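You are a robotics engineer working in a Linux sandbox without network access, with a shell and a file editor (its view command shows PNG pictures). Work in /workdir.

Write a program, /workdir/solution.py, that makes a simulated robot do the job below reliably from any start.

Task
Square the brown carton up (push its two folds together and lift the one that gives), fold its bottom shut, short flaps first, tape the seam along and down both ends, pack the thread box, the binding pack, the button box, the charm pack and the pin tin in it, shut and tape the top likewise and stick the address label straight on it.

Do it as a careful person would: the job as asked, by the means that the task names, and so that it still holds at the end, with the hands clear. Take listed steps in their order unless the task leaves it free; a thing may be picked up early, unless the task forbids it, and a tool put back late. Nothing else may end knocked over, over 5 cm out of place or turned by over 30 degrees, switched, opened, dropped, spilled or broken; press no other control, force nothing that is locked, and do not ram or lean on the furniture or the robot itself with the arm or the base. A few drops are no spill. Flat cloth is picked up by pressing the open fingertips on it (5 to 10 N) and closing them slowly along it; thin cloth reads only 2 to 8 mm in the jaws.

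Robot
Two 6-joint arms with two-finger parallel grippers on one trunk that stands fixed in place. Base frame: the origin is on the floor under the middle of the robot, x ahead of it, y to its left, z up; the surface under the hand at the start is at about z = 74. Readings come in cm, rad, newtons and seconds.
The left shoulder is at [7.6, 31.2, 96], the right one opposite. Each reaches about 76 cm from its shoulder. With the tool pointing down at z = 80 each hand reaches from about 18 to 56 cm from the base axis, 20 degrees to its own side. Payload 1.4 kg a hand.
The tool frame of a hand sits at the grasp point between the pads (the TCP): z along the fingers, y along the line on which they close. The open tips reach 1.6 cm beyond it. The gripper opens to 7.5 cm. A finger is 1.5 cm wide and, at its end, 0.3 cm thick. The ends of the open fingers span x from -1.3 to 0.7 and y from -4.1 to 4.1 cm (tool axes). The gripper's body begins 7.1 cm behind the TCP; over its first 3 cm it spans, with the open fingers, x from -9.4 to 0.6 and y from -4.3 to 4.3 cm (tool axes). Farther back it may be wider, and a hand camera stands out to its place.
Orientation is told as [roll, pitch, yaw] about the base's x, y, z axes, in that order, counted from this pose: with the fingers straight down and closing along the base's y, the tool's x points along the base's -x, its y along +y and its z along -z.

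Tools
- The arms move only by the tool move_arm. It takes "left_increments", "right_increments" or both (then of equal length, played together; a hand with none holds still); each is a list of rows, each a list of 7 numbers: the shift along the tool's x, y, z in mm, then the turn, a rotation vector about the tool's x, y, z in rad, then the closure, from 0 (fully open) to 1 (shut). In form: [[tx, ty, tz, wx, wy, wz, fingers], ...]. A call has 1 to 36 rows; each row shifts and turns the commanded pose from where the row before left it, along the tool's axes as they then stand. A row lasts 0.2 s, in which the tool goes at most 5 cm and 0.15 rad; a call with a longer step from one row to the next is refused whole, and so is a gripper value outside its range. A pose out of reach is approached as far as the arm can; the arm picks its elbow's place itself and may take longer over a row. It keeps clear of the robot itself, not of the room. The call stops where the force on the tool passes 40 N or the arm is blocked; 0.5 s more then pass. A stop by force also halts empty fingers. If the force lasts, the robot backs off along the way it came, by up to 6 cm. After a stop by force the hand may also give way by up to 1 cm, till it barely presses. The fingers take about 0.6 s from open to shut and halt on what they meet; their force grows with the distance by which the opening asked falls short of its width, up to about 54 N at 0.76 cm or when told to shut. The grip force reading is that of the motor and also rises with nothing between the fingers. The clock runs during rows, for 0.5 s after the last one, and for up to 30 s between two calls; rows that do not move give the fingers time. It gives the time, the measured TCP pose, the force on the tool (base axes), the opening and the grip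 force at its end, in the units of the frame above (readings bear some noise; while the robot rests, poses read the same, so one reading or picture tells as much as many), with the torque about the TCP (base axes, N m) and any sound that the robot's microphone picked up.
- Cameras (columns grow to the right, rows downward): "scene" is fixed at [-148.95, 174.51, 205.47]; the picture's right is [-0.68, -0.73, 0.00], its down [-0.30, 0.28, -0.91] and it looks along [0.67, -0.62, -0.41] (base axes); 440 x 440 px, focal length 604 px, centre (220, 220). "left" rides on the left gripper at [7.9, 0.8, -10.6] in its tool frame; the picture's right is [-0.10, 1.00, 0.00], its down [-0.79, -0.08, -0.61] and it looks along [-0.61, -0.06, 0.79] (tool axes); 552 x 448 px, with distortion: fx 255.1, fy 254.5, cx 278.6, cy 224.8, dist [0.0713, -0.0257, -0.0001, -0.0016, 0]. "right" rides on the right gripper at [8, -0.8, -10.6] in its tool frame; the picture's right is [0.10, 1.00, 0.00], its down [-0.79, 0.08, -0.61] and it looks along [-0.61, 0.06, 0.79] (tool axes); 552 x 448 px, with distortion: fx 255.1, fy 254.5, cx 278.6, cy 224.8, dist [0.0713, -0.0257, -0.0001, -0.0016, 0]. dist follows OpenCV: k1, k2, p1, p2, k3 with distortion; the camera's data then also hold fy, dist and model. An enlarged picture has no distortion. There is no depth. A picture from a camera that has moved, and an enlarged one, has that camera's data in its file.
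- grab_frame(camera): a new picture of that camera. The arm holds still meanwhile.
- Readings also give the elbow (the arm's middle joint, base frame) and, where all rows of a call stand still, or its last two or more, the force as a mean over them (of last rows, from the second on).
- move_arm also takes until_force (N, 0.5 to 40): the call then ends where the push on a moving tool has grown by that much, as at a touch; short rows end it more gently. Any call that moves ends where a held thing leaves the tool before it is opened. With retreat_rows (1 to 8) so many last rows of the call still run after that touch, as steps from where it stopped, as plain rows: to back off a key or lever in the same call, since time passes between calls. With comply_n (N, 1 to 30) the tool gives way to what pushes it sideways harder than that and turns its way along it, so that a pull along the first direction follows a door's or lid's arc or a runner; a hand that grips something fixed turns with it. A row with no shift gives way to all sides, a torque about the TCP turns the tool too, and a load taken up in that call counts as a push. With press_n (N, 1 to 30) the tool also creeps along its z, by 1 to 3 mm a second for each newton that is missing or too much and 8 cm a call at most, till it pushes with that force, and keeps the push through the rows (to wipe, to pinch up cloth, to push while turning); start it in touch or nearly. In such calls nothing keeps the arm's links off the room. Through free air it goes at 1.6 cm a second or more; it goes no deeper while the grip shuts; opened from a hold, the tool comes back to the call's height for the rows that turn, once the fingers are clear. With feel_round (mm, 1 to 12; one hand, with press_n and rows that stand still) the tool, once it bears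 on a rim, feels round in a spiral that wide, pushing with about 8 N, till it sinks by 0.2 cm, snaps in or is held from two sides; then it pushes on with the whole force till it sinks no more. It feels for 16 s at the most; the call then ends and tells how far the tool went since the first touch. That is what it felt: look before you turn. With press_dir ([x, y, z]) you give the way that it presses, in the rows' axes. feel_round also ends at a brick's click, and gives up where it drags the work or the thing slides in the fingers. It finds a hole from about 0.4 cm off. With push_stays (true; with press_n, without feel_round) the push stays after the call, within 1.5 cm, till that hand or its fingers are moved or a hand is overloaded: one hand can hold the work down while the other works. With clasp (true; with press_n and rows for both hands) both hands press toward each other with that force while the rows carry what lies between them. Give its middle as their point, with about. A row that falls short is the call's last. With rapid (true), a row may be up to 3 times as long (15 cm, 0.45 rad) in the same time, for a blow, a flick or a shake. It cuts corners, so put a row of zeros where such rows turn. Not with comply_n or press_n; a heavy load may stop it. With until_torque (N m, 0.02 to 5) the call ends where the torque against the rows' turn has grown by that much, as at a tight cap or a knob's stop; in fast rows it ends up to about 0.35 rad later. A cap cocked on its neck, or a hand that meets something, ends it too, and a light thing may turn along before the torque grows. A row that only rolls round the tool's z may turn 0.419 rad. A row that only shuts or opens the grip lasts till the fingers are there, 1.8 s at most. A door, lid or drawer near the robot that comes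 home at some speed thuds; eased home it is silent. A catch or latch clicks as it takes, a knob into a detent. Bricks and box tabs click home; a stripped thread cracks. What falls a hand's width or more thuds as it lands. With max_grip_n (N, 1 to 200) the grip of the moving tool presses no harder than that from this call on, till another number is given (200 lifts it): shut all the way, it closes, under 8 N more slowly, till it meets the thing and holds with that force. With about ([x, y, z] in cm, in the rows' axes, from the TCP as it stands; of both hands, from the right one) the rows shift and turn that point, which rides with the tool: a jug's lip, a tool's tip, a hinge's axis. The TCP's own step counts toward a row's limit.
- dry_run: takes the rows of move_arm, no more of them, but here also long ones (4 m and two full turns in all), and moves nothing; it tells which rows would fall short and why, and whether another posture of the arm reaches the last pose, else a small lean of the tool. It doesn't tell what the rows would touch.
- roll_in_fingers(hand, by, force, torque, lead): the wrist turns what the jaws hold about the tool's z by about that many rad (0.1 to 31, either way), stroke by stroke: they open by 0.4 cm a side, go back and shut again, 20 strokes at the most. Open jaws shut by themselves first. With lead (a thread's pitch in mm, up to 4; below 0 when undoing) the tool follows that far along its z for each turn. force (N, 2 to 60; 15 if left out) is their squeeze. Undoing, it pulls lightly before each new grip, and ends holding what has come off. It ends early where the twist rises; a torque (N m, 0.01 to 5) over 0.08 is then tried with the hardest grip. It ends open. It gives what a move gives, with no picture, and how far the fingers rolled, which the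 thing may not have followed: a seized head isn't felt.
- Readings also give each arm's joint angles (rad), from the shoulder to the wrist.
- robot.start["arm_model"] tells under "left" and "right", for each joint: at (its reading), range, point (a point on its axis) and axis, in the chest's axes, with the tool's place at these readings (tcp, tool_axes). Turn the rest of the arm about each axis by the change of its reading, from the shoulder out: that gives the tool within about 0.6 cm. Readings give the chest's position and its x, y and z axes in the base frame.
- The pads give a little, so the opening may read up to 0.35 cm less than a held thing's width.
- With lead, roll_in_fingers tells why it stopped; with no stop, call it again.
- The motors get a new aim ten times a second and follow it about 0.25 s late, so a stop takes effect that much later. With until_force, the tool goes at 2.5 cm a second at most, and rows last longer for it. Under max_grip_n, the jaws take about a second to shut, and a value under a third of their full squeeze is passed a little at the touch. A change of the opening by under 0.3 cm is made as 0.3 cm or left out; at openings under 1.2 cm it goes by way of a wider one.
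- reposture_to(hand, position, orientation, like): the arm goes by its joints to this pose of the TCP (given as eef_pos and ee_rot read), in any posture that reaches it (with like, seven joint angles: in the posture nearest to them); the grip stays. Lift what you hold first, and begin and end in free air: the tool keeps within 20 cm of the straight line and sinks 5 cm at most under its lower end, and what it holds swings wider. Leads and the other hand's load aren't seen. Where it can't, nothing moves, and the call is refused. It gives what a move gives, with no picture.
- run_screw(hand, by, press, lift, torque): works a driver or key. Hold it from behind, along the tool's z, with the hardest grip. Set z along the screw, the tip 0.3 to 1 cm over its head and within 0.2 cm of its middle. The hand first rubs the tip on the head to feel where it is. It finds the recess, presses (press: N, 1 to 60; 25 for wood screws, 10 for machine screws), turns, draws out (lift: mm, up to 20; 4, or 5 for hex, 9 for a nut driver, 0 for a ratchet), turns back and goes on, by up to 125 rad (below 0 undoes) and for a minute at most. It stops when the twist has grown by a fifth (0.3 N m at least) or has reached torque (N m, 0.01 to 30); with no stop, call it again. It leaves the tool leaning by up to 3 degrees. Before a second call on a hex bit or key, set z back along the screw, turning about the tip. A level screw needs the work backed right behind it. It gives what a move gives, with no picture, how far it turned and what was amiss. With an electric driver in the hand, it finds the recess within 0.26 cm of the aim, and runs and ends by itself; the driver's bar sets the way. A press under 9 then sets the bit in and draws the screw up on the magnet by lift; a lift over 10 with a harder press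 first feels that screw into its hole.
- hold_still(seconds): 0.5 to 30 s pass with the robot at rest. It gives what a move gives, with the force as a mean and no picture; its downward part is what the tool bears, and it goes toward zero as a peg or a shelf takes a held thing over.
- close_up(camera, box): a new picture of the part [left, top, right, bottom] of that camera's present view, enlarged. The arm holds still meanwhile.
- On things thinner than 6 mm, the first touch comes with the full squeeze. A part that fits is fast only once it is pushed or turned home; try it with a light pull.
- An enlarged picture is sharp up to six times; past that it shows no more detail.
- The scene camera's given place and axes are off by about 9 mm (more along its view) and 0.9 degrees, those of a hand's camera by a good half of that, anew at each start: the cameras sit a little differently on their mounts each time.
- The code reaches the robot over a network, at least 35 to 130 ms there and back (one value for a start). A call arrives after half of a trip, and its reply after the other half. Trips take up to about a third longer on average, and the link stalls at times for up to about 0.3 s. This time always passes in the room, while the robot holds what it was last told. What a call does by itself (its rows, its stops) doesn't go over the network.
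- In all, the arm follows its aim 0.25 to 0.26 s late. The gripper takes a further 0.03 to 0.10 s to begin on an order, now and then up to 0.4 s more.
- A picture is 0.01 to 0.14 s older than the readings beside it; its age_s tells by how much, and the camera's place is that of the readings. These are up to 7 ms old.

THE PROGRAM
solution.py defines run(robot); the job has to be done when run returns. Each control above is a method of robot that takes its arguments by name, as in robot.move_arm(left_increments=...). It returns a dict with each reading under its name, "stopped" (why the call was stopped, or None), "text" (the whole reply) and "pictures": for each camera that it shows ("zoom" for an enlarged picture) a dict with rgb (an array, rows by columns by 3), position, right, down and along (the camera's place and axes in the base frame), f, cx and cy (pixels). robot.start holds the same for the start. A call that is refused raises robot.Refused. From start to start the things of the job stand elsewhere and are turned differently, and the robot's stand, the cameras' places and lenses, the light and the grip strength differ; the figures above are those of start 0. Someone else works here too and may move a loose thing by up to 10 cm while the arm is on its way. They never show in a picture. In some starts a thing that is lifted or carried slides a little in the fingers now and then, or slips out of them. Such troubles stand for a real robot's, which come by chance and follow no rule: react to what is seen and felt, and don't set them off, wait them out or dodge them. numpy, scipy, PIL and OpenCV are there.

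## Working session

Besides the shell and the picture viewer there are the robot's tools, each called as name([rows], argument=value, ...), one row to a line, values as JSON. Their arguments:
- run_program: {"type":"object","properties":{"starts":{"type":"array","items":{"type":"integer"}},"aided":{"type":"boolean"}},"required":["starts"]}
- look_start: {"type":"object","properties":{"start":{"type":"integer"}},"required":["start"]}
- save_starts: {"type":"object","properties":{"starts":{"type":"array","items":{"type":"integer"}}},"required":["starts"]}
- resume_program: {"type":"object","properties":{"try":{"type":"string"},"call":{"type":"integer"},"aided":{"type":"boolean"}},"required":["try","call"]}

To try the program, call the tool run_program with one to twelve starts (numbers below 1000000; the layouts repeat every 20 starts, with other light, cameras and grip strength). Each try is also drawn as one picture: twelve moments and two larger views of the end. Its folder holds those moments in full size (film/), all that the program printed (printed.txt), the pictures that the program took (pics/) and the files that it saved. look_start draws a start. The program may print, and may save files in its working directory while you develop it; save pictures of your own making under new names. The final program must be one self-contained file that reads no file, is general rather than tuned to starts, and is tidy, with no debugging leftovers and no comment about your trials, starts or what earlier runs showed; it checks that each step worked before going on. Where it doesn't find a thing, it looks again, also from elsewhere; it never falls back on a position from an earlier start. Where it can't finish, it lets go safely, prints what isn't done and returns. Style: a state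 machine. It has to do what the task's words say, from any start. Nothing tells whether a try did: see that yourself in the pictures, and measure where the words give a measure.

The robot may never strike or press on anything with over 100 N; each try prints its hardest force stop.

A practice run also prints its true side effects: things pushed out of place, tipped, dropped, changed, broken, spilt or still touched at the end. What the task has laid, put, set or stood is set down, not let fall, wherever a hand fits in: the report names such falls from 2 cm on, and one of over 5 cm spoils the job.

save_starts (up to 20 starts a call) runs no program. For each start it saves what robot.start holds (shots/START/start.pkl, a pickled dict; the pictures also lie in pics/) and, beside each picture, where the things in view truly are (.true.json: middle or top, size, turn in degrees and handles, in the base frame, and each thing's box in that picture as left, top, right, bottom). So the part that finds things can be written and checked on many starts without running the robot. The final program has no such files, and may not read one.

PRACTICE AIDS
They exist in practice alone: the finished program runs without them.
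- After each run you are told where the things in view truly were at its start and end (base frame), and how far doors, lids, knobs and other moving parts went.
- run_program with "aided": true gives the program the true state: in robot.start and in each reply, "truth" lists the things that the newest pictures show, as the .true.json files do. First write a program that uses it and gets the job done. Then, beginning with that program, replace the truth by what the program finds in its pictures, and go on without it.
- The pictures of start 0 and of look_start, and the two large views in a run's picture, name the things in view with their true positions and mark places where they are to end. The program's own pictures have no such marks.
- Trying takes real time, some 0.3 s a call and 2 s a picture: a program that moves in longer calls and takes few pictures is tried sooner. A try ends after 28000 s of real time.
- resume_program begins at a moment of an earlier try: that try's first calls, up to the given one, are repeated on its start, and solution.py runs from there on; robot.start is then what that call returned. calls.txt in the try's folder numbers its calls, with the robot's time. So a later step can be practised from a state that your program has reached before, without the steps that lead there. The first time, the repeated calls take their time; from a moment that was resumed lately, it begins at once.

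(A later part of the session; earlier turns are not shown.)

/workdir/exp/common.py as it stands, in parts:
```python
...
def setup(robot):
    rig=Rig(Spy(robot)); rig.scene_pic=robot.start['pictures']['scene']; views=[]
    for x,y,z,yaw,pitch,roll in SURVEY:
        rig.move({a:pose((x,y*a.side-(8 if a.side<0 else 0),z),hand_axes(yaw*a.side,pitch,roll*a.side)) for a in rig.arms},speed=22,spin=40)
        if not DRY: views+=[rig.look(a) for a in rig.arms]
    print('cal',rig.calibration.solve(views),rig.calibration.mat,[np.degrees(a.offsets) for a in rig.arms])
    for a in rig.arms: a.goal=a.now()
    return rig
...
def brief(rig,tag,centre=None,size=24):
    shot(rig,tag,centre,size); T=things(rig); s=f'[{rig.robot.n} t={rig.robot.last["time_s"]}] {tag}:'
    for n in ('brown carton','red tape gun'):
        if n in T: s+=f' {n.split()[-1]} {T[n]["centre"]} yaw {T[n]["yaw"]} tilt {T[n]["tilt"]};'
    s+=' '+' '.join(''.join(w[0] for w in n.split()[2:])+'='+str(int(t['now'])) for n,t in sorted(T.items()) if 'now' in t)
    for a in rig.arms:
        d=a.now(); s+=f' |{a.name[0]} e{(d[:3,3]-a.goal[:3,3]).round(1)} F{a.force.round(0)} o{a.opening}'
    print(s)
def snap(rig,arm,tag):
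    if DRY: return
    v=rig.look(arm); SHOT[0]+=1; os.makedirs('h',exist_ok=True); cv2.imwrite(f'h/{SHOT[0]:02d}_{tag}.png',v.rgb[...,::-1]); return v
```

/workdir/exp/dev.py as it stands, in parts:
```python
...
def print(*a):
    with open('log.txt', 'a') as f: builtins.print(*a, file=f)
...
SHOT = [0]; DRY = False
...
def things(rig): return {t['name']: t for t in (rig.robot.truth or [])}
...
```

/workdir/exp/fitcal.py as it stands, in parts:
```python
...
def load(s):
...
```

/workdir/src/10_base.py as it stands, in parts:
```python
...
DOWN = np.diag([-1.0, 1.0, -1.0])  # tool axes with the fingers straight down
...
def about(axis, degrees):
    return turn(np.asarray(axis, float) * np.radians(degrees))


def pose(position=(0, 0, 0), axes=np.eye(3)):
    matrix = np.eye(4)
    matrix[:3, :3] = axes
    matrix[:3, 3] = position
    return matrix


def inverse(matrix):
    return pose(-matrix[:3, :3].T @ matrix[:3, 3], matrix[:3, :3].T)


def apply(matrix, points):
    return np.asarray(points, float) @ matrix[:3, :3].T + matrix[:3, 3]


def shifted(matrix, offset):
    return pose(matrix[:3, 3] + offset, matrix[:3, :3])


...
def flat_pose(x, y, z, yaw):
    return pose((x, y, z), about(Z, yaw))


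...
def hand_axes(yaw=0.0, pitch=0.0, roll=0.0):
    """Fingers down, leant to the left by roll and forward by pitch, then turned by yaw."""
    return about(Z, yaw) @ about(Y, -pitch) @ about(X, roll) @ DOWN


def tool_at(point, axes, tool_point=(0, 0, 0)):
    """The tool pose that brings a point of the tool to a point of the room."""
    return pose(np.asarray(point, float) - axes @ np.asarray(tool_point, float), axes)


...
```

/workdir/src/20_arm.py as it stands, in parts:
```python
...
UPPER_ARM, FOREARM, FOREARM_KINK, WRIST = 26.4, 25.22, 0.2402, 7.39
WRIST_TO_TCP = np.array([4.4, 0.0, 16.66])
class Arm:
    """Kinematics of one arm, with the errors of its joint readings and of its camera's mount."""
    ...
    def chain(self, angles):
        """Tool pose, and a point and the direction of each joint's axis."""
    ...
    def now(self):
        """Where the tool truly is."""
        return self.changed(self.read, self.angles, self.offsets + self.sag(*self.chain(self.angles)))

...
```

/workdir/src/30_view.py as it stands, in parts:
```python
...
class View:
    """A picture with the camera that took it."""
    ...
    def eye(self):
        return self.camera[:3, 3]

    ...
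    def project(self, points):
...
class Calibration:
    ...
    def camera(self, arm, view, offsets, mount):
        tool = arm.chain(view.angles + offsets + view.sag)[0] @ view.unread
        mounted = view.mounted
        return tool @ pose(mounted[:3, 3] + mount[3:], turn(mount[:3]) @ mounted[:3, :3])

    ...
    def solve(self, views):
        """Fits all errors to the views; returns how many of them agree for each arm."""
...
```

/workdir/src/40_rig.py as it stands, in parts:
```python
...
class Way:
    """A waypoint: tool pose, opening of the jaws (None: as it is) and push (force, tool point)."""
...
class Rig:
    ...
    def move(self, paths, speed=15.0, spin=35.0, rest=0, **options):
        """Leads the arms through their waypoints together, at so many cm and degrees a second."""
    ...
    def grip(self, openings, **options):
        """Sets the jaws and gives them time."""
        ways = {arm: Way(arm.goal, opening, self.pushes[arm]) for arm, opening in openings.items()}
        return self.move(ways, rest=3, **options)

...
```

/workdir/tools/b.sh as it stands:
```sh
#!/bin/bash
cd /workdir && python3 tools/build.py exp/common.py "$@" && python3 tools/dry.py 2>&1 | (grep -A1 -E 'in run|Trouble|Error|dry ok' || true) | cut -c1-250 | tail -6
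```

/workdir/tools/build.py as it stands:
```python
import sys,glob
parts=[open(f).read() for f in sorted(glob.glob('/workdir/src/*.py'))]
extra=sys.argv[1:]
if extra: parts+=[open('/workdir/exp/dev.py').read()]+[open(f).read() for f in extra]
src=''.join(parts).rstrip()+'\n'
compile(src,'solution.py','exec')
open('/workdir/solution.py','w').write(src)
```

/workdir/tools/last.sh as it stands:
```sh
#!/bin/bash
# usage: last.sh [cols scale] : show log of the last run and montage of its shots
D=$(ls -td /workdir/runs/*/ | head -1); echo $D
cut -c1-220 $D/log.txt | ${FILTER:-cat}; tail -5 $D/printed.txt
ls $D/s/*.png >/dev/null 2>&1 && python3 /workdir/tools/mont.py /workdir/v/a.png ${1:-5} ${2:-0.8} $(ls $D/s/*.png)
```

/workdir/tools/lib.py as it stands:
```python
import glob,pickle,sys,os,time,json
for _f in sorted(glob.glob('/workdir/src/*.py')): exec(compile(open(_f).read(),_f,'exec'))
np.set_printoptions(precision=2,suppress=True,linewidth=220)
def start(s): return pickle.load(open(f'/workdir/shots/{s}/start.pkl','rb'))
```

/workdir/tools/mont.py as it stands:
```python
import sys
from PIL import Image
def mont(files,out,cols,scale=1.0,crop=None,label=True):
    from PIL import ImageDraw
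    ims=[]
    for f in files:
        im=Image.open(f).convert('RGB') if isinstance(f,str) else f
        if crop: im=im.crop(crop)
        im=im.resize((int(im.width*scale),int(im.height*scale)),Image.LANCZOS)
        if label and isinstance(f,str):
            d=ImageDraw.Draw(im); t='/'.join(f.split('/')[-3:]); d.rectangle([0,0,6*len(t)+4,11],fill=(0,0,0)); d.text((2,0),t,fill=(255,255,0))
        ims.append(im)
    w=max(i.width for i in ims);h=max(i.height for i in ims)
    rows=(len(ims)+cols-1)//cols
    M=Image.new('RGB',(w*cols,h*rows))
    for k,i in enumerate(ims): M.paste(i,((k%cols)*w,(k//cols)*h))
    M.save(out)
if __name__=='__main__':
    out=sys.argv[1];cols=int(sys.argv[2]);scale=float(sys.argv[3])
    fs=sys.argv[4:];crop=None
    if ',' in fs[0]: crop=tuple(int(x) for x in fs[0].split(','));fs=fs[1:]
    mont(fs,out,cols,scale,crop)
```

View /workdir/v/a.png

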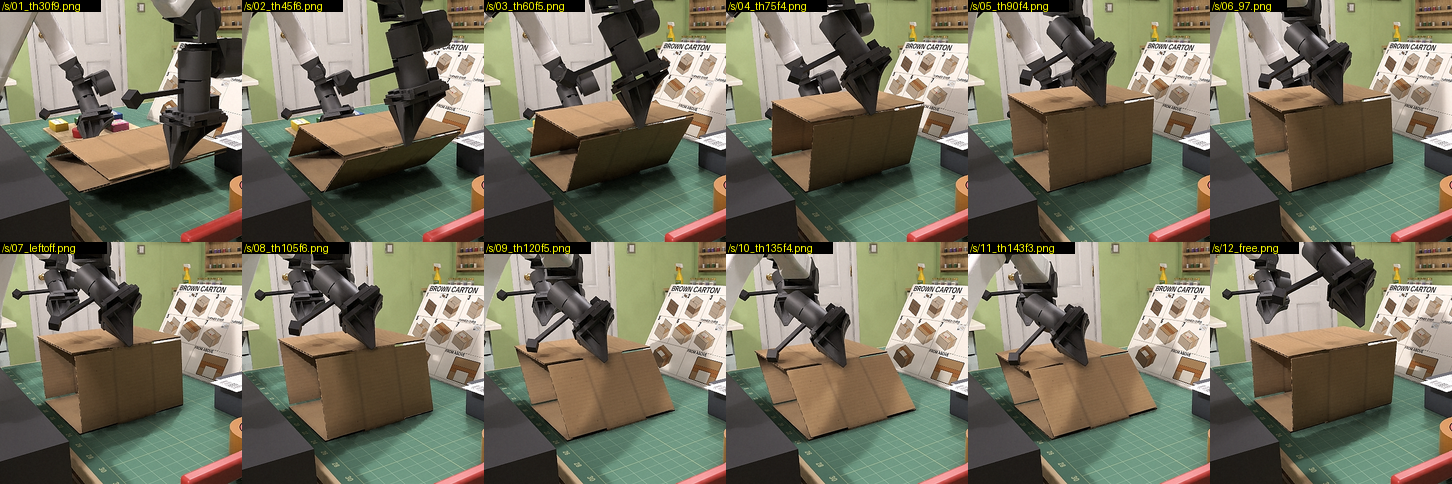

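View /workdir/v/b.png

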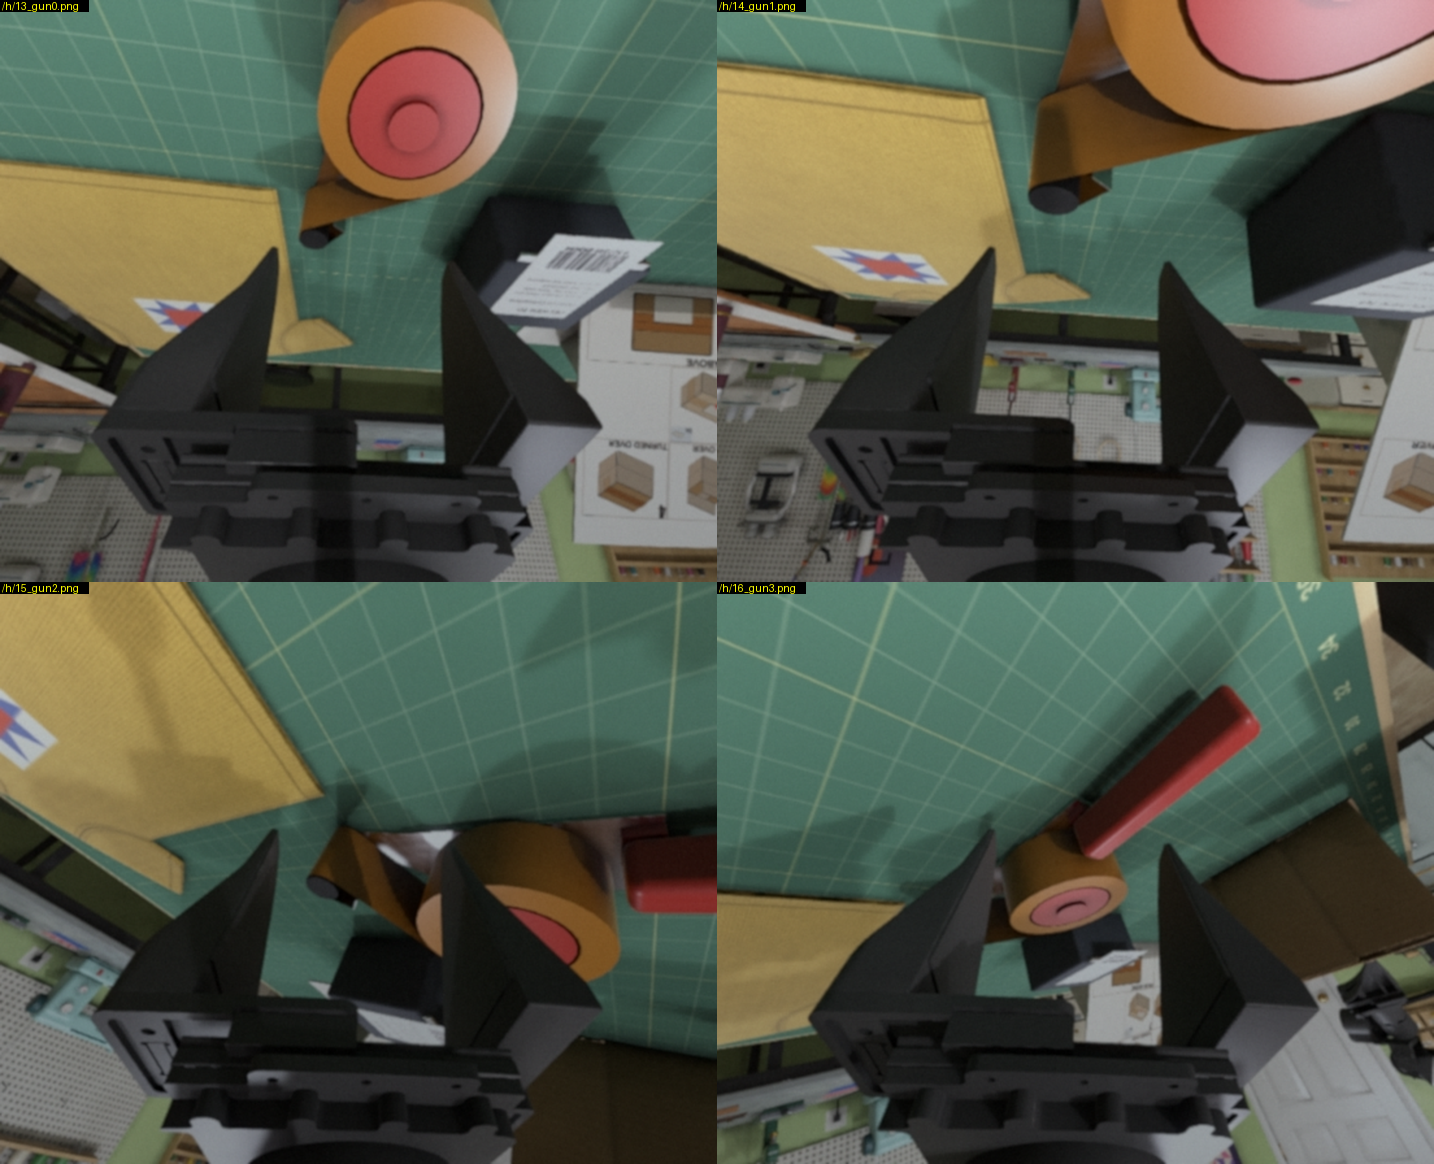

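```bash
cd /workdir
cat >> exp/common.py <<'EOF'
def zoom(rig,arm,tag,point,size):
    if DRY: return
    v=snap(rig,arm,tag); uv=v.project(np.array(point,float)); h=max(40,v.focal[0]*size/np.linalg.norm(point-v.eye)); uv=np.clip(uv,h,v.size-h)
    z=View(rig.robot.close_up(camera=arm.name,box=[int(uv[0]-h),int(uv[1]-h),int(uv[0]+h),int(uv[1]+h)])['pictures']['zoom'])
    z.camera=v.camera@inverse(v.told)@z.told
    cv2.imwrite(f'h/{SHOT[0]:02d}_{tag}_z.png',z.rgb[...,::-1]); keep(z,tag+'_z'); keep(v,tag); return z
def keep(v,tag):
    os.makedirs('k',exist_ok=True); pickle.dump({k:x for k,x in v.__dict__.items() if k!='arm'},open(f'k/{tag}.pkl','wb'))
def hands(rig): return ' '.join(f'{a.name[0]}:{a.now()[:3,3]}' for a in rig.arms)
EOF
cat >> tools/lib.py <<'EOF'
def loadview(f):
    v=View.__new__(View); v.__dict__.update(pickle.load(open(f,'rb'))); return v
def ortho(v,x0,x1,y0,y1,z,res=30,grid=1):
    xs=np.arange(x0,x1,1/res); ys=np.arange(y1,y0,-1/res); P=np.stack([*np.meshgrid(xs,ys),np.full((len(ys),len(xs)),z)],-1)
    uv=v.project(P).astype(np.float32); im=cv2.remap(v.rgb,uv[...,0],uv[...,1],cv2.INTER_CUBIC)[...,::-1].copy()
    for x in np.arange(np.ceil(x0),x1,grid):
        cv2.putText(im,'%g'%x,(int((x-x0)*res)-8,12),0,.35,(0,255,255))
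        for y in np.arange(np.ceil(y0),y1,grid): cv2.circle(im,(int(round((x-x0)*res)),int(round((y1-y)*res))),1,(0,255,255),-1)
    for y in np.arange(np.ceil(y0),y1,grid): cv2.putText(im,'%g'%y,(0,int((y1-y)*res)+4),0,.35,(0,255,255))
    return im
def lastrun(): return max(glob.glob('/workdir/runs/*/'),key=os.path.getmtime)
EOF
cat > exp/e7.py <<'EOF'
def eye_pose(arm,eye,axes): return tool_at(eye,axes,(8,-.8*-arm.side,-10.6))
def run(robot):
    rig=setup(robot);L,R=rig.arms
    rig.move({R:eye_pose(R,(55,-50,93),hand_axes(0,20,0))}); zoom(rig,R,'front',np.array([59,-50.5,79]),5)
    rig.move({R:eye_pose(R,(44,-48,101),hand_axes(0,5,0))}); zoom(rig,R,'all',np.array([45,-48,79]),14)
    rig.move({R:eye_pose(R,(36,-49,96),hand_axes(0,0,0))}); zoom(rig,R,'handle',np.array([36,-49,78]),8)
    ax=hand_axes(0,25,0); g=pose((39.3,-49.3,76.7),ax)
    rig.move({R:[Way(g@pose((0,0,-7)),4.5),g]},speed=10); brief(rig,'at',(42,-48,80),20)
    rig.grip({R:0}); brief(rig,'shut',(42,-48,80),20); print(rig.robot.last['right_grasp_force'])
    R.load=(3.0,apply(inverse(g),(46,-47.5,76.5)))
    rig.move({R:shifted(g,(0,0,12))},speed=6,rest=3); brief(rig,'up',(42,-48,88),20); print(rig.robot.last['text']); print(hands(rig))
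    snap(rig,R,'held'); print(things(rig).get('red tape gun'))
    for k in range(3):
        rig.move({R:shifted(g,(0,0,12+3*(-1)**k))},speed=6,rest=3); print(rig.robot.last['right_mean force'] if 'right_mean force' in rig.robot.last else R.force, rig.robot.last['right_torque'],R.now()[:3,3]-R.goal[:3,3])
    up=R.goal
    rig.move({R:pose((38,-40,100),about(X,70)@ax)},speed=10,rest=3); brief(rig,'rolled',(42,-40,98),24); snap(rig,R,'rolled');print(things(rig).get('red tape gun'))
    rig.move({R:[up,shifted(g,(0,0,1))]},speed=10);  rig.move({R:g},speed=3); R.load=None; rig.move({R:g}); rig.grip({R:4.5}); rig.move({R:g@pose((0,0,-8))}); brief(rig,'back',(42,-48,80),20)
EOF
tools/b.sh exp/e7.py
```

```text
              ~~~~~~~~^^^
  File "solution.py", line 582, in run
    rig.move({R:eye_pose(R,(55,-50,93),hand_axes(0,20,0))}); zoom(rig,R,'front',np.array([59,-50.5,79]),5)
--
    raise Trouble("the %s hand cannot reach %s %s" % (arm.name, tool[:3, 3].round(1), arm.solve(aimed)[0].round(2)))
Trouble: the right hand cannot reach [ 58.8 -44.7  87.8] [-0.28  1.25  0.24  1.37  1.46 -0.23]
```

```bash
cd /workdir && sed -i 's/eye_pose(R,(55,-50,93),hand_axes(0,20,0))/eye_pose(R,(52,-52,91),hand_axes(25,25,0))/; s/eye_pose(R,(44,-48,101),hand_axes(0,5,0))/eye_pose(R,(39,-48,99),hand_axes(0,5,0))/' exp/e7.py && tools/b.sh exp/e7.py
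```

```text
              ~~~~~~~~^^^
  File "solution.py", line 582, in run
    rig.move({R:eye_pose(R,(52,-52,91),hand_axes(25,25,0))}); zoom(rig,R,'front',np.array([59,-50.5,79]),5)
--
    raise Trouble("the %s hand cannot reach %s %s" % (arm.name, tool[:3, 3].round(1), arm.solve(aimed)[0].round(2)))
Trouble: the right hand cannot reach [ 60.  -44.9  85.6] [-0.3   1.29  0.24  1.28  1.3  -0.65]
```

```bash
cd /workdir && sed -i 's/eye_pose(R,(52,-52,91),hand_axes(25,25,0))/eye_pose(R,(48,-51,90),hand_axes(0,35,0))/' exp/e7.py && tools/b.sh exp/e7.py
```

```text
              ~~~~~~~~^^^
  File "solution.py", line 594, in run
    rig.move({R:pose((38,-40,100),about(X,70)@ax)},speed=10,rest=3); brief(rig,'rolled',(42,-40,98),24); snap(rig,R,'rolled');print(things(rig).get('red tape gun'))
--
    raise Trouble("the %s hand cannot reach %s %s" % (arm.name, tool[:3, 3].round(1), arm.solve(aimed)[0].round(2)))
Trouble: the right hand cannot reach [ 38.2 -41.7  98.5] [-0.73  0.57  1.34  1.59  0.49 -0.7 ]
```

```bash
cd /workdir && sed -i 's/pose((38,-40,100),about(X,70)@ax)/pose((40,-36,100),about(Z,-35)@about(X,85)@ax)/' exp/e7.py && tools/b.sh exp/e7.py
```

```text
dry ok, t=44
```

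run_program(starts=[16], aided=true)

```text
start 16: the program ran to its end; ended at 51 s after 49 calls; force stops 0; side effects: none; picture: runs/012_start16/film.png
truly, at the start (base frame, cm): brown carton middle [39.5, -8.5, 74.2], turned -90.0 degrees; thread box middle [56.0, 25.0, 76.1], turned -90.0 degrees; brown carton inside top [35.0, -8.5, 82.3], turned -90.0 degrees; binding pack middle [47.0, 25.0, 75.6], turned -90.0 degrees; button box middle [38.0, 26.0, 75.9], turned -90.0 degrees; charm pack middle [53.0, 14.3, 75.8], turned -90.0 degrees; pin tin middle [41.0, 14.5, 75.7], turned -90.0 degrees; address label middle [59.9, -31.0, 81.5], turned -90.0 degrees; brown carton front bottom flap middle [30.4, -8.5, 74.2], turned to 0.0 degrees (shut 90.0, open 0.0); brown carton left bottom flap middle [30.8, -5.0, 74.8], turned to 0.0 degrees (shut 90.0, open 0.0); brown carton left wall middle [39.5, -5.0, 74.8], turned to 2.0 degrees (shut 90.0, open 0.0); brown carton back bottom flap middle [30.4, -24.5, 75.1], turned to 0.0 degrees (shut 90.0, open 0.0); order board middle [47.0, 20.5, 74.3], turned -90.0 degrees; brown carton back wall middle [39.5, -24.5, 75.1], turned to 178.0 degrees (shut 90.0, open 0.0); brown carton right bottom flap middle [30.8, -28.0, 74.5], turned to -0.0 degrees (shut 90.0, open 0.0); brown carton right wall middle [39.5, -28.0, 74.5], turned to 2.0 degrees (shut 90.0, open 0.0)
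truly, at the end (base frame, cm): brown carton middle [39.5, -8.5, 74.2], turned -90.0 degrees; thread box middle [56.0, 25.0, 76.1], turned -90.0 degrees; brown carton inside top [35.0, -8.5, 82.3], turned -90.0 degrees; binding pack middle [47.0, 25.0, 75.6], turned -90.0 degrees; button box middle [38.0, 26.0, 75.9], turned -90.0 degrees; charm pack middle [53.0, 14.3, 75.8], turned -90.0 degrees; pin tin middle [41.0, 14.5, 75.7], turned -90.0 degrees; address label middle [59.9, -31.0, 81.5], turned -90.0 degrees; red tape gun middle [45.0, -47.9, 76.9], turned 0.0 degrees; brown carton right wall middle [39.5, -28.0, 74.5], turned to 2.0 degrees (shut 90.0, open 0.0); brown carton right bottom flap middle [30.8, -28.0, 74.5], turned to -0.0 degrees (shut 90.0, open 0.0); order board middle [47.0, 20.5, 74.3], turned -90.0 degrees; brown carton right top flap middle [48.2, -28.0, 74.5], turned to -0.0 degrees (shut 90.0, open 0.0); brown carton back wall middle [39.5, -24.5, 75.1], turned to 178.0 degrees (shut 90.0, open 0.0); brown carton back bottom flap middle [30.4, -24.5, 75.1], turned to 0.0 degrees (shut 90.0, open 0.0); brown carton back top flap middle [48.6, -24.5, 75.1], turned to 0.0 degrees (shut 90.0, open 0.0)
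truly, parts that move: brown carton front bottom flap turns from 90 (shut) to 0 (open) degrees: 0 at the start, 0 to 0 on the way, 0 at the end; brown carton left bottom flap turns from 90 (shut) to 0 (open) degrees: 0 at the start, 0 to 0 on the way, 0 at the end; brown carton left wall turns from 90 (shut) to 0 (open) degrees: 2 at the start, 2 to 2 on the way, 2 at the end; brown carton back bottom flap turns from 90 (shut) to 0 (open) degrees: 0 at the start, 0 to 0 on the way, 0 at the end; brown carton back wall turns from 90 (shut) to 0 (open) degrees: 178 at the start, 178 to 178 on the way, 178 at the end; brown carton right bottom flap turns from 90 (shut) to 0 (open) degrees: -0 at the start, -0 to -0 on the way, -0 at the end; brown carton right wall turns from 90 (shut) to 0 (open) degrees: 2 at the start, 2 to 2 on the way, 2 at the end; brown carton right top flap turns from 90 (shut) to 0 (open) degrees: -0 at the start, -0 to -0 on the way, -0 at the end
```

```bash
cd /workdir && tools/last.sh 5 0.7; python3 - <<'EOF'
exec(open('/workdir/tools/lib.py').read()); D=lastrun()
a=ortho(loadview(D+'k/front_z.pkl'),55,63,-54.5,-46.5,79.6,res=60)
b=ortho(loadview(D+'k/all.pkl'),28,62,-56,-40,79.6,res=30)
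c=cv2.imread(glob.glob(D+'h/*front_z.png')[0]); c=cv2.resize(c,(480,480))
d=ortho(loadview(D+'k/handle.pkl'),26,44,-57,-41,78.5,res=30)
cv2.imwrite('v/b.png',np.vstack([np.hstack([a,b]),np.hstack([c,d,cv2.resize(cv2.imread(glob.glob(D+'h/*rolled.png')[0]),(480,480))])]))
EOF
```

```text
/workdir/runs/012_start16/
cal [np.int64(7), np.int64(6)] [-0.    3.43  0.47] [array([-0.09, -0.99, -0.13, -1.83, -0.52, -4.64]), array([-0.76, -0.42, -0.71, -1.13, -2.93,  0.15])]
[32 t=25.5] at: carton [39.5, -8.5, 74.2] yaw -90.0 tilt 0; gun [44.9, -47.0, 76.9] yaw 0.0 tilt 0; bbf=0 btf=0 bw=178 rbf=0 rtf=0 rw=2 |l e[ 0. -0.  0.] F[-2.  1. -1.] o7.51 |r e[-0.2  0.1  0.1] F[-1.  1.  1.] o4.49
[34 t=27.2] shut: carton [39.5, -8.5, 74.2] yaw -90.0 tilt 0; gun [45.0, -47.3, 76.9] yaw 1.0 tilt 0; bbf=0 btf=0 bw=178 rbf=0 rtf=0 rw=2 |l e[ 0. -0.  0.] F[-1.  0. -0.] o7.51 |r e[-0.2  0.1  0.1] F[-1.  1.  0.] o2.18
49.9
[36 t=31.0] up: carton [39.5, -8.5, 74.2] yaw -90.0 tilt 0; gun [44.6, -47.5, 88.0] yaw 0.0 tilt 2; bbf=0 btf=0 bw=178 rbf=0 rtf=0 rw=2 |l e[ 0. -0.  0.] F[-1.  0. -0.] o7.51 |r e[-0.6  0.3 -0.6] F[-0. -0. -5.] o2.18
time_s: 31.0
left_eef_pos: [32.01, 20.23, 95.19]
left_ee_rot: [-0.18, -0.012, 0.178]
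left_wrist_force: [-0.6, 0.5, 0.1]
left_mean force: [-1.13, 0.48, -0.25]
left_torque: [0.02, 0.01, -0.02]
left_opening: 7.51
left_grasp_force: 0.0
left_joint angles: [0.204, 0.101, 0.0, 1.84, 1.122, 1.408, 0.387]
left_elbow: [10.59, 29.11, 122.31]
right_eef_pos: [38.15, -49.08, 87.9]
right_ee_rot: [-0.024, -0.369, 0.003]
right_wrist_force: [0.2, -0.4, -4.5]
right_mean force: [-0.11, -0.09, -5.05]
right_torque: [-0.11, 0.36, -0.01]
right_opening: 2.18
right_grasp_force: 49.6
right_joint angles: [-0.553, 0.298, 0.0, 1.888, 0.628, 1.4, -0.524]
right_elbow: [14.31, -35.09, 121.21]
right joints allow a turn about the tool's z of: [2.618, -1.571]
chest position: [0.02, -0.03, 96.0]
chest axes: [[1.0, 0.0, -0.0001], [0.0, 1.0, 0.0001], [0.0001, -0.0001, 1.0]]
l:[32.5  20.38 95.27] r:[ 38.65 -49.01  88.06]
{'name': 'red tape gun', 'centre': [44.6, -47.5, 88.0], 'size': [30.7, 12.5, 5.8], 'yaw': 0.0, 'tilt': 2, 'foot_top_z': [84.5, 91.5], 'handles': [[35.3, -49.2, 88.3]]}
[0.87, -0.83, -5.05] [-0.12, 0.33, 0.03] [-0.39  0.13 -0.74]
[0.33, -0.06, -3.4] [-0.12, 0.41, -0.02] [-0.59  0.09 -0.32]
[-0.15, -0.1, -5.45] [-0.11, 0.33, 0.01] [-0.49  0.11 -0.72]
[42 t=41.3] rolled: carton [39.5, -8.5, 74.2] yaw -90.0 tilt 0; gun [44.9, -40.8, 101.0] yaw -37.0 tilt 86; bbf=0 btf=0 bw=178 rbf=0 rtf=0 rw=2 |l e[ 0.1 -0.   0.1] F[-1.  0. -0.] o7.51 |r e[ 0.1 -0.3 -0.4] F[ 0. -1. -3.
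{'name': 'red tape gun', 'centre': [44.9, -40.8, 101.0], 'size': [30.7, 12.5, 5.8], 'yaw': -37.0, 'tilt': 86, 'foot_top_z': [94.0, 108.1], 'handles': [[37.3, -35.3, 99.7]]}
[49 t=51.0] back: carton [39.5, -8.5, 74.2] yaw -90.0 tilt 0; gun [45.0, -47.9, 76.9] yaw 0.0 tilt 0; bbf=0 btf=0 bw=178 rbf=0 rtf=0 rw=2 |l e[ 0.1 -0.1  0.1] F[-1.  0. -0.] o7.51 |r e[ 0.1 -0.  -0.1] F[ 0. -0. -2.] o4.4
```

View /workdir/v/a.png

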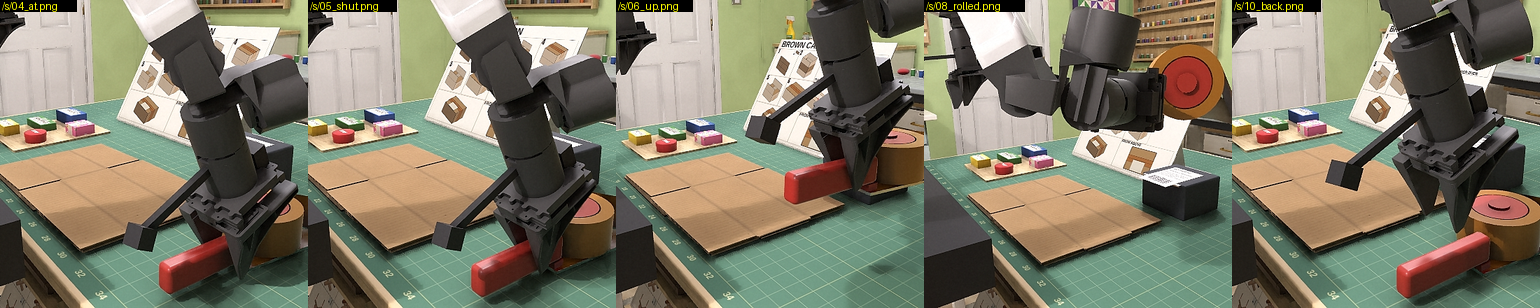

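View /workdir/v/b.png

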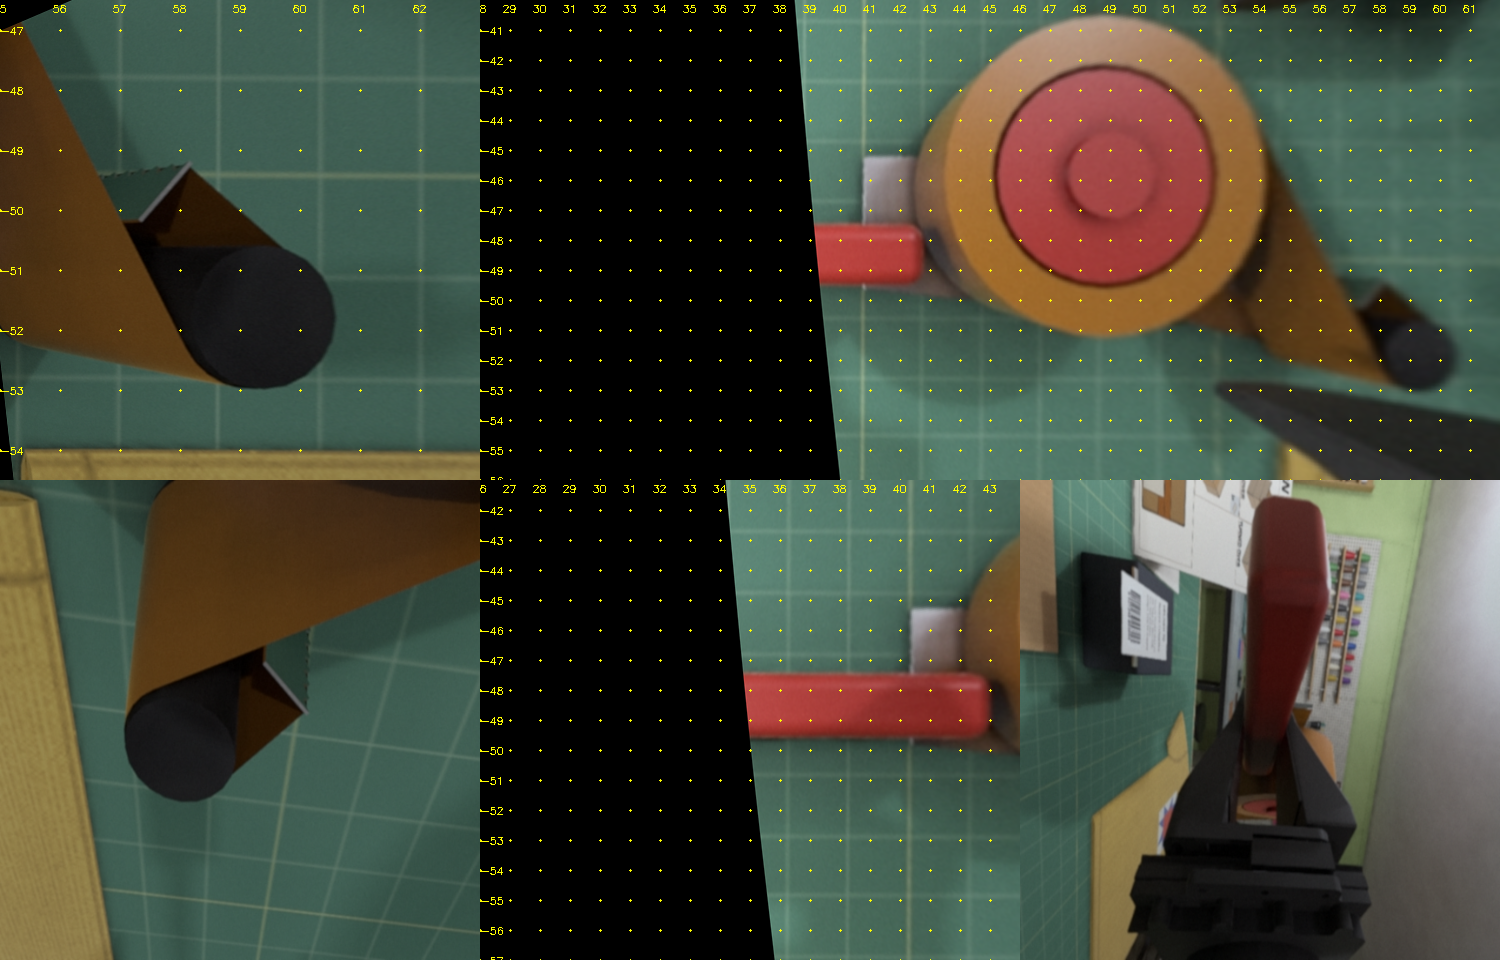

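```bash
cd /workdir
cat > /tmp/s1.py <<'EOF'
exec(open('/workdir/tools/lib.py').read())
R=Arm('right',start(16))
def gun(roller,t,phi):
    p=np.radians(phi); gx=-t*np.cos(p)-Z*np.sin(p); gy=-t*np.sin(p)+Z*np.cos(p); A=np.array([gx,gy,np.cross(gx,gy)]).T
    return tool_at(roller,A,(14.15,-5.05,0))
def path(c,psi,top):
    t=about(Z,psi)@X; c=np.array([*c,top]); 
    return [gun(c+t*s+Z*h,t,phi) for s,h,phi in((-14.5,-5,95),(-12.7,1.2,95),(0,1.2,70),(12.7,1.2,40),(12.7,-5,40),(13.5,-5,65))]
res=[]
for rev,pitch in[(0,-20),(0,0),(0,25),(0,45),(0,60),(1,0),(1,20),(1,-20),(1,-45)]:
    grip=pose((-5.6,-1.75,-.2),hand_axes(180*rev,pitch,0)); best=[]
    for psi in range(0,360,15):
        for cx in range(32,56,4):
            for cy in range(-32,9,4):
                m=1e9
                for top in(92.6,85):
                    for g in path((cx,cy),psi,top):
                        m=min(m,R.solve(g@grip)[1])
                        if m<0: break
                    if m<0: break
                if m>0: best.append((round(m,2),psi,cx,cy))
    best.sort(reverse=True); seen={}
    for b in best: seen.setdefault(b[1],[]).append(b)
    print(rev,pitch,len(best),[(k,len(v),float(v[0][0]),v[0][2:]) for k,v in sorted(seen.items())])
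EOF
python3 /tmp/s1.py
```

```text
0 -20 0 []
0 0 0 []
0 25 0 []
0 45 0 []
0 60 0 []
1 0 294 [(45, 1, 0.0, (44, -32)), (60, 10, 0.22, (48, -32)), (75, 25, 0.48, (52, -32)), (90, 40, 0.5, (52, -24)), (105, 56, 0.53, (52, -12)), (120, 60, 0.57, (52, 0)), (135, 47, 0.6, (48, 8)), (150, 37, 0.37, (32, 8)), (165, 16, 0.19, (32, 8)), (180, 2, 0.04, (36, 8))]
1 20 5 [(120, 2, 0.04, (52, 8)), (135, 3, 0.12, (52, 8))]
1 -20 220 [(75, 9, 0.29, (44, -32)), (90, 23, 0.53, (52, -32)), (105, 39, 0.57, (48, -28)), (120, 53, 0.58, (48, -12)), (135, 53, 0.54, (40, -8)), (150, 30, 0.56, (36, -4)), (165, 13, 0.39, (32, 0))]
1 -45 12 [(105, 3, 0.08, (44, -28)), (120, 3, 0.12, (40, -20)), (135, 3, 0.12, (36, -12)), (150, 3, 0.06, (32, -4))]
```

```bash
cd /workdir
cat > tools/clear.py <<'EOF'
exec(open('/workdir/tools/lib.py').read())
_S=start(16); L,R=Arm('left',_S),Arm('right',_S)
def seg(a,b,r,n): return np.c_[np.linspace(a,b,n),np.full(n,r)]
def hand_spheres(side,opening,tips=False):
    S=[]
    for sg in(-1,1):
        o=opening/2
        for f in ([0.0,0.15] if tips else [])+[0.3,0.5,0.75,1.0]:
            z=1.6-8.7*f; th=0.3+1.6*f
            for x in np.linspace(0.6,-1.3-7.0*f,2+int(3*f)): S.append((x-np.sign(x)*.15,sg*(o+th-.3),z,.3))
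    for x in(-8,-4.4,-.8):
        for y in(-3,0,3): S.append((x,y,-8.5,1.45))
    S=np.array(S)
    return np.vstack([S,seg((-4.4,0,-12),(-4.4,0,-17),3.3,3),seg((-1,0,-13),(8,.8*side,-10.6),.6,4),[(8,.8*side,-10.6,1.8)]])
def spheres(arm,tool,opening=0,tips=False):
    q,m=arm.solve(tool); _,P,A=arm.chain(q); H=hand_spheres(arm.side,opening,tips); H=np.c_[apply(tool,H[:,:3]),H[:,3]]
    yaw=apply(tool,-WRIST_TO_TCP); dip=q[1]+q[2]+q[3]; az=-arm.side*q[0]; e=np.array([np.cos(az),np.sin(az),0]); d=e*np.sin(dip)+Z*np.cos(dip); n=-e*np.cos(dip)+Z*np.sin(dip)
    sh=arm.base+2*e; el=sh+UPPER_ARM*(e*np.sin(q[1])+Z*np.cos(q[1])); wp=yaw-WRIST*d
    return np.vstack([H,seg(yaw+4*n,yaw+6.5*n,3.2,2),seg(wp,wp+4*n+3*d,3.4,2),seg(el,wp,3.6,8),seg(sh,el,4,7)]),m
GUN=np.vstack([seg((-14.3,-1.75,.7),(-3,-1.75,.7),1.2,7),seg((-14.3,-1.75,-.7),(-3,-1.75,-.7),1.2,7)]+[[(3.6+4.4*np.cos(a),.9+4.4*np.sin(a),z,1) for a in np.arange(0,6.28,.5)] for z in(-1.9,1.9)]+[seg((-4,-2.7,-2.6),(11,-4.6,-2.6),.4,8),seg((14.15,-5.05,-1.7),(14.15,-5.05,1.7),1.2,3),seg((13,-2.6,-2.5),(13,-2.6,2.5),.05,3)])
def gun_spheres(g): return np.c_[apply(g,GUN[:,:3]),GUN[:,3]]
def box(c,size,A=np.eye(3)): return (pose(c,A),np.array(size)/2)
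def flap(K,out,up,angle,hinge_h,half,length):
    a=np.radians(angle); d=up*np.cos(a)-out*np.sin(a); h=out*half+up*hinge_h; t=np.cross(out,up)
    return (K@pose(h+4*d,np.array([d,t,np.cross(d,t)]).T),np.array([4,length/2,.175]))
def carton(K,short=(0,0),long=(0,0),under=0):
    B=[(K@pose(s*11.675*X),np.array([.175,8.35,5.05])) for s in(-1,1)]+[(K@pose(s*8.175*Y),np.array([11.85,.175,5.05])) for s in(-1,1)]
    B+=[flap(K,s*X,Z,a,4.7,11.675,15.6) for s,a in zip((-1,1),short) if a is not None]+[flap(K,s*Y,Z,a,5.1,8.175,22.8) for s,a in zip((-1,1),long) if a is not None]
    return B+[flap(K,s*X,-Z,under,4.7,11.675,15.6) for s in(-1,1)]+[flap(K,s*Y,-Z,under,5.1,8.175,22.8) for s in(-1,1)]
ROOM={'table':box((63,0,64),(80,200,20)),'plate':box((2,0,87.5),(26,76,9)),'pole':box((0,0,130),(10,10,80)),'feeder':box((62.5,-31,77.75),(14,14,7.5)),'board':box((76,0,90),(20,44,32)),'items':box((47,20.5,75.9),(24,24,3.8))}
def dist(S,boxes):
    best=1e9
    for T,h in boxes:
        d=np.abs((S[:,:3]-T[:3,3])@T[:3,:3])-h; v=np.linalg.norm(np.maximum(d,0),axis=1)+np.minimum(d.max(1),0)-S[:,3]; best=min(best,v.min())
    return best
def apart(A,B): return (np.linalg.norm(A[:,None,:3]-B[None,:,:3],axis=2)-A[:,None,3]-B[None,:,3]).min()
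def room(S,skip=()): return dist(S[:-7],[b for k,b in ROOM.items() if k not in skip])
def search(score,lo,hi,n=400,rounds=4,seed=0):
    rng=np.random.default_rng(seed); lo,hi=np.array(lo,float),np.array(hi,float); P=rng.uniform(lo,hi,(n,len(lo))); V=np.array([score(p) for p in P])
    for k in range(rounds):
        top=P[np.argsort(-V)[:8]]; Q=np.clip(top[rng.integers(0,8,n//4)]+rng.normal(size=(n//4,len(lo)))*(hi-lo)*.08/(k+1),lo,hi); P=np.vstack([P,Q]); V=np.r_[V,[score(p) for p in Q]]
    return V.max(),P[V.argmax()]
def gun_at(roller,t,phi):
    p=np.radians(phi); gx=-t*np.cos(p)-Z*np.sin(p); gy=-t*np.sin(p)+Z*np.cos(p)
    return tool_at(roller,np.array([gx,gy,np.cross(gx,gy)]).T,(14.15,-5.05,0))
TIPP=(-.3,0,1.6)
EOF
cat > /tmp/s2.py <<'EOF'
exec(open('/workdir/tools/clear.py').read())
def short_score(arm,K,p):
    s=arm.side; worst=1e9
    for ang,r,extra in((0,6,p[4]),(60,6,p[4]*.6),(90,5,p[4]*.3),(130,4,0)):
        a=np.radians(ang); pt=apply(K,(s*(11.675-r*np.sin(a)+.3*np.cos(a)),p[3],4.7+r*np.cos(a)+.3*np.sin(a)))
        ax=K[:3,:3]@about(Y,s*(p[0]+extra))@about(X,p[1])@about(Z,p[2])@DOWN
        tool=tool_at(pt,ax,TIPP); m=arm.solve(tool)[1]
        if m<0: return -5+m
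        S,m=spheres(arm,tool); B=carton(K,(None,None)); own=flap(K,s*X,Z,ang,4.7,11.675,15.6)
        worst=min(worst,m*8,dist(S,B),room(S),dist(S,[own])+(1.5 if ang<80 else 1))
    return worst
for c in((38,-6),(42,-10)):
  for psi in(90,105,120,135):
    for zc in(87.1,):
        K=flat_pose(*c,zc,psi); out=[]
        for arm in(L,R):
            v,p=search(lambda p:short_score(arm,K,p),(0,-50,-220,-5,0),(60,50,40,5,40),n=300); out.append(f'{arm.name[0]} {v:.2f} {p.round(0)}')
        print(c,psi,zc,*out,flush=True)
EOF
time python3 /tmp/s2.py
```

```text
(38, -6) 90 87.1 l 1.91 [   3.    2. -180.    2.   34.] r 2.02 [  0. -17.  -2.  -2.  16.]
(38, -6) 105 87.1 l 2.02 [   0.  -23. -178.   -3.    0.] r 1.97 [  0. -13.  -9.  -1.  26.]
(38, -6) 120 87.1 l 1.99 [   0.    1. -174.    1.   35.] r 1.96 [  0. -18.  -9.  -2.  28.]
(38, -6) 135 87.1 l 2.03 [   0.   20. -180.    3.   40.] r 1.78 [  3. -29. -19.  -4.   7.]
(42, -10) 90 87.1 l 1.77 [   3.  -13. -141.    1.   27.] r 1.97 [  0. -13.  -9.  -1.  26.]
(42, -10) 105 87.1 l 1.78 [   3.  -12. -140.    1.   26.] r 2.03 [  0. -13.  -0.  -3.  19.]
(42, -10) 120 87.1 l 1.78 [   3.  -11. -133.    1.   26.] r 1.98 [  0. -20.  -5.  -2.   9.]
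(42, -10) 135 87.1 l 1.75 [   6.    7. -178.    2.   31.] r 1.76 [  3. -29. -25.  -4.  10.]
real	0m24.324s
user	0m24.375s
sys	0m0.064s
```

```bash
cd /workdir && cat > /tmp/s3.py <<'EOF'
exec(open('/workdir/tools/clear.py').read())
TOP=5.45
def tape(K,gp):
    grip=pose((-4.4,-1.75,-.2),hand_axes(180,gp,0)); t=K[:3,0]; out=[]
    for s,h,phi in((-15,-5,95),(-13,1.2,95),(-4,1.2,90),(4,1.2,65),(13,1.2,42),(13,-5,42),(14,-5,65)):
        g=gun_at(apply(K,(s,0,TOP+h)),t,phi); S,m=spheres(R,g@grip,2.2); out.append((np.vstack([gun_spheres(g),S]),m))
    return out
def hold(K,T,p,side):
    if side: pt=(p[3],-5.8,TOP); op=0; use=T[2:]
    else: pt=(p[3],0,TOP); op=4.5; use=T[:3]
    ax=K[:3,:3]@about(Y,p[0])@about(X,p[1])@about(Z,p[2])@DOWN; tool=tool_at(apply(K,pt),ax,TIPP); m=L.solve(tool)[1]
    if m<0: return -5+m
    S,m=spheres(L,tool,op)
    return min(m*10,dist(S,carton(K,(90,90),(90,90)))+1,room(S),*[apart(S,U) for U,_ in use])
for gp in(0,-12):
 for c in((38,-6),(42,-10),(46,-6),(46,-14)):
  for psi in(105,120,135,150):
    out=[]
    for zc in(87.1,79.5):
        K=flat_pose(*c,zc,psi); T=tape(K,gp); m=min(m for _,m in T); rc=min(room(S) for S,_ in T); out.append(f'| m {m:.2f} room {rc:.1f}')
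        if m>.15 and gp==0:
            v,p=search(lambda p:hold(K,T,p,1),(-30,-10,-220,-8),(60,70,40,6),n=100,rounds=3); out.append(f'side {v:.1f} {p.round(0)}')
    print(gp,c,psi,*out,flush=True)
EOF
time python3 /tmp/s3.py
```

```text
0 (38, -6) 105 | m 0.40 room 2.1 side -1.9 [ 11. -10. -28.   4.] | m 0.20 room 1.0 side 0.6 [  37.    9. -175.    6.]
0 (38, -6) 120 | m 0.58 room -0.1 side -0.4 [  31.   10. -160.    6.] | m 0.39 room -0.2 side 2.1 [  40.   17. -155.    4.]
0 (38, -6) 135 | m 0.57 room -2.0 side 2.2 [  42.   39. -100.   -5.] | m 0.21 room -2.0 side 2.4 [  27.   39. -119.    1.]
0 (38, -6) 150 | m 0.35 room -1.7 side 2.8 [  12.   29. -158.    1.] | m 0.05 room -1.7
0 (42, -10) 105 | m 0.52 room 4.6 side -3.1 [  46.   11. -165.    5.] | m 0.36 room 2.4 side -0.3 [  33.    5. -174.    5.]
0 (42, -10) 120 | m 0.61 room 2.7 side 0.2 [ 57.  39. -94.   6.] | m 0.31 room 2.2 side 1.4 [  38.   16. -154.    4.]
0 (42, -10) 135 | m 0.50 room 1.7 side 2.2 [  41.   35. -114.   -2.] | m 0.14 room 0.8
0 (42, -10) 150 | m 0.23 room -0.6 side 2.5 [  25.   32. -144.   -1.] | m -0.01 room -0.6
0 (46, -6) 105 | m 0.57 room 5.9 side -3.2 [  49.   -8. -115.   -1.] | m 0.41 room 1.0 side -1.2 [  35.   -3. -157.    6.]
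0 (46, -6) 120 | m 0.69 room 4.5 side -1.4 [ 56.  29. -88.   5.] | m 0.43 room 1.4 side 0.1 [  41.   15. -141.    5.]
0 (46, -6) 135 | m 0.58 room -0.1 side 2.1 [ 44.  43. -88.   3.] | m 0.24 room -0.1 side 2.3 [  35.   21. -176.    6.]
0 (46, -6) 150 | m 0.39 room -4.6 side 2.3 [  37.   21. -150.   -3.] | m 0.07 room -4.6
0 (46, -14) 105 | m 0.64 room 6.0 side -2.8 [  43.   -1. -125.    6.] | m 0.42 room 2.5 side -2.1 [  45.    2. -103.    5.]
0 (46, -14) 120 | m 0.58 room 4.9 side 0.4 [ 51.  34. -96.   5.] | m 0.25 room -0.7 side 1.1 [ 60.  36. -96.   6.]
0 (46, -14) 135 | m 0.41 room 4.8 side 2.2 [  38.   22. -183.    4.] | m 0.08 room -1.8
0 (46, -14) 150 | m 0.15 room 0.2 side 2.2 [  43.   37. -103.   -4.] | m -0.04 room -0.7
-12 (38, -6) 105 | m 0.29 room 2.2 | m 0.29 room 1.0
-12 (38, -6) 120 | m 0.44 room -0.4 | m 0.44 room -0.4
-12 (38, -6) 135 | m 0.60 room -2.8 | m 0.60 room -2.8
-12 (38, -6) 150 | m 0.52 room -4.2 | m 0.35 room -4.2
-12 (42, -10) 105 | m 0.38 room 4.5 | m 0.38 room 3.8
-12 (42, -10) 120 | m 0.54 room 2.3 | m 0.54 room 2.3
-12 (42, -10) 135 | m 0.63 room 0.6 | m 0.49 room 0.6
-12 (42, -10) 150 | m 0.39 room -0.6 | m 0.22 room -0.6
-12 (46, -6) 105 | m 0.28 room 5.7 | m 0.43 room 1.0
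-12 (46, -6) 120 | m 0.61 room 4.0 | m 0.61 room 1.4
-12 (46, -6) 135 | m 0.67 room -0.1 | m 0.62 room -0.1
-12 (46, -6) 150 | m 0.29 room -4.6 | m 0.39 room -4.6
-12 (46, -14) 105 | m 0.49 room 6.0 | m 0.49 room 2.5
-12 (46, -14) 120 | m 0.67 room 4.9 | m 0.67 room -0.7
-12 (46, -14) 135 | m 0.56 room 4.6 | m 0.42 room -1.8
-12 (46, -14) 150 | m 0.20 room 0.2 | m 0.10 room -0.7
real	0m4.813s
user	0m4.890s
sys	0m0.056s
```

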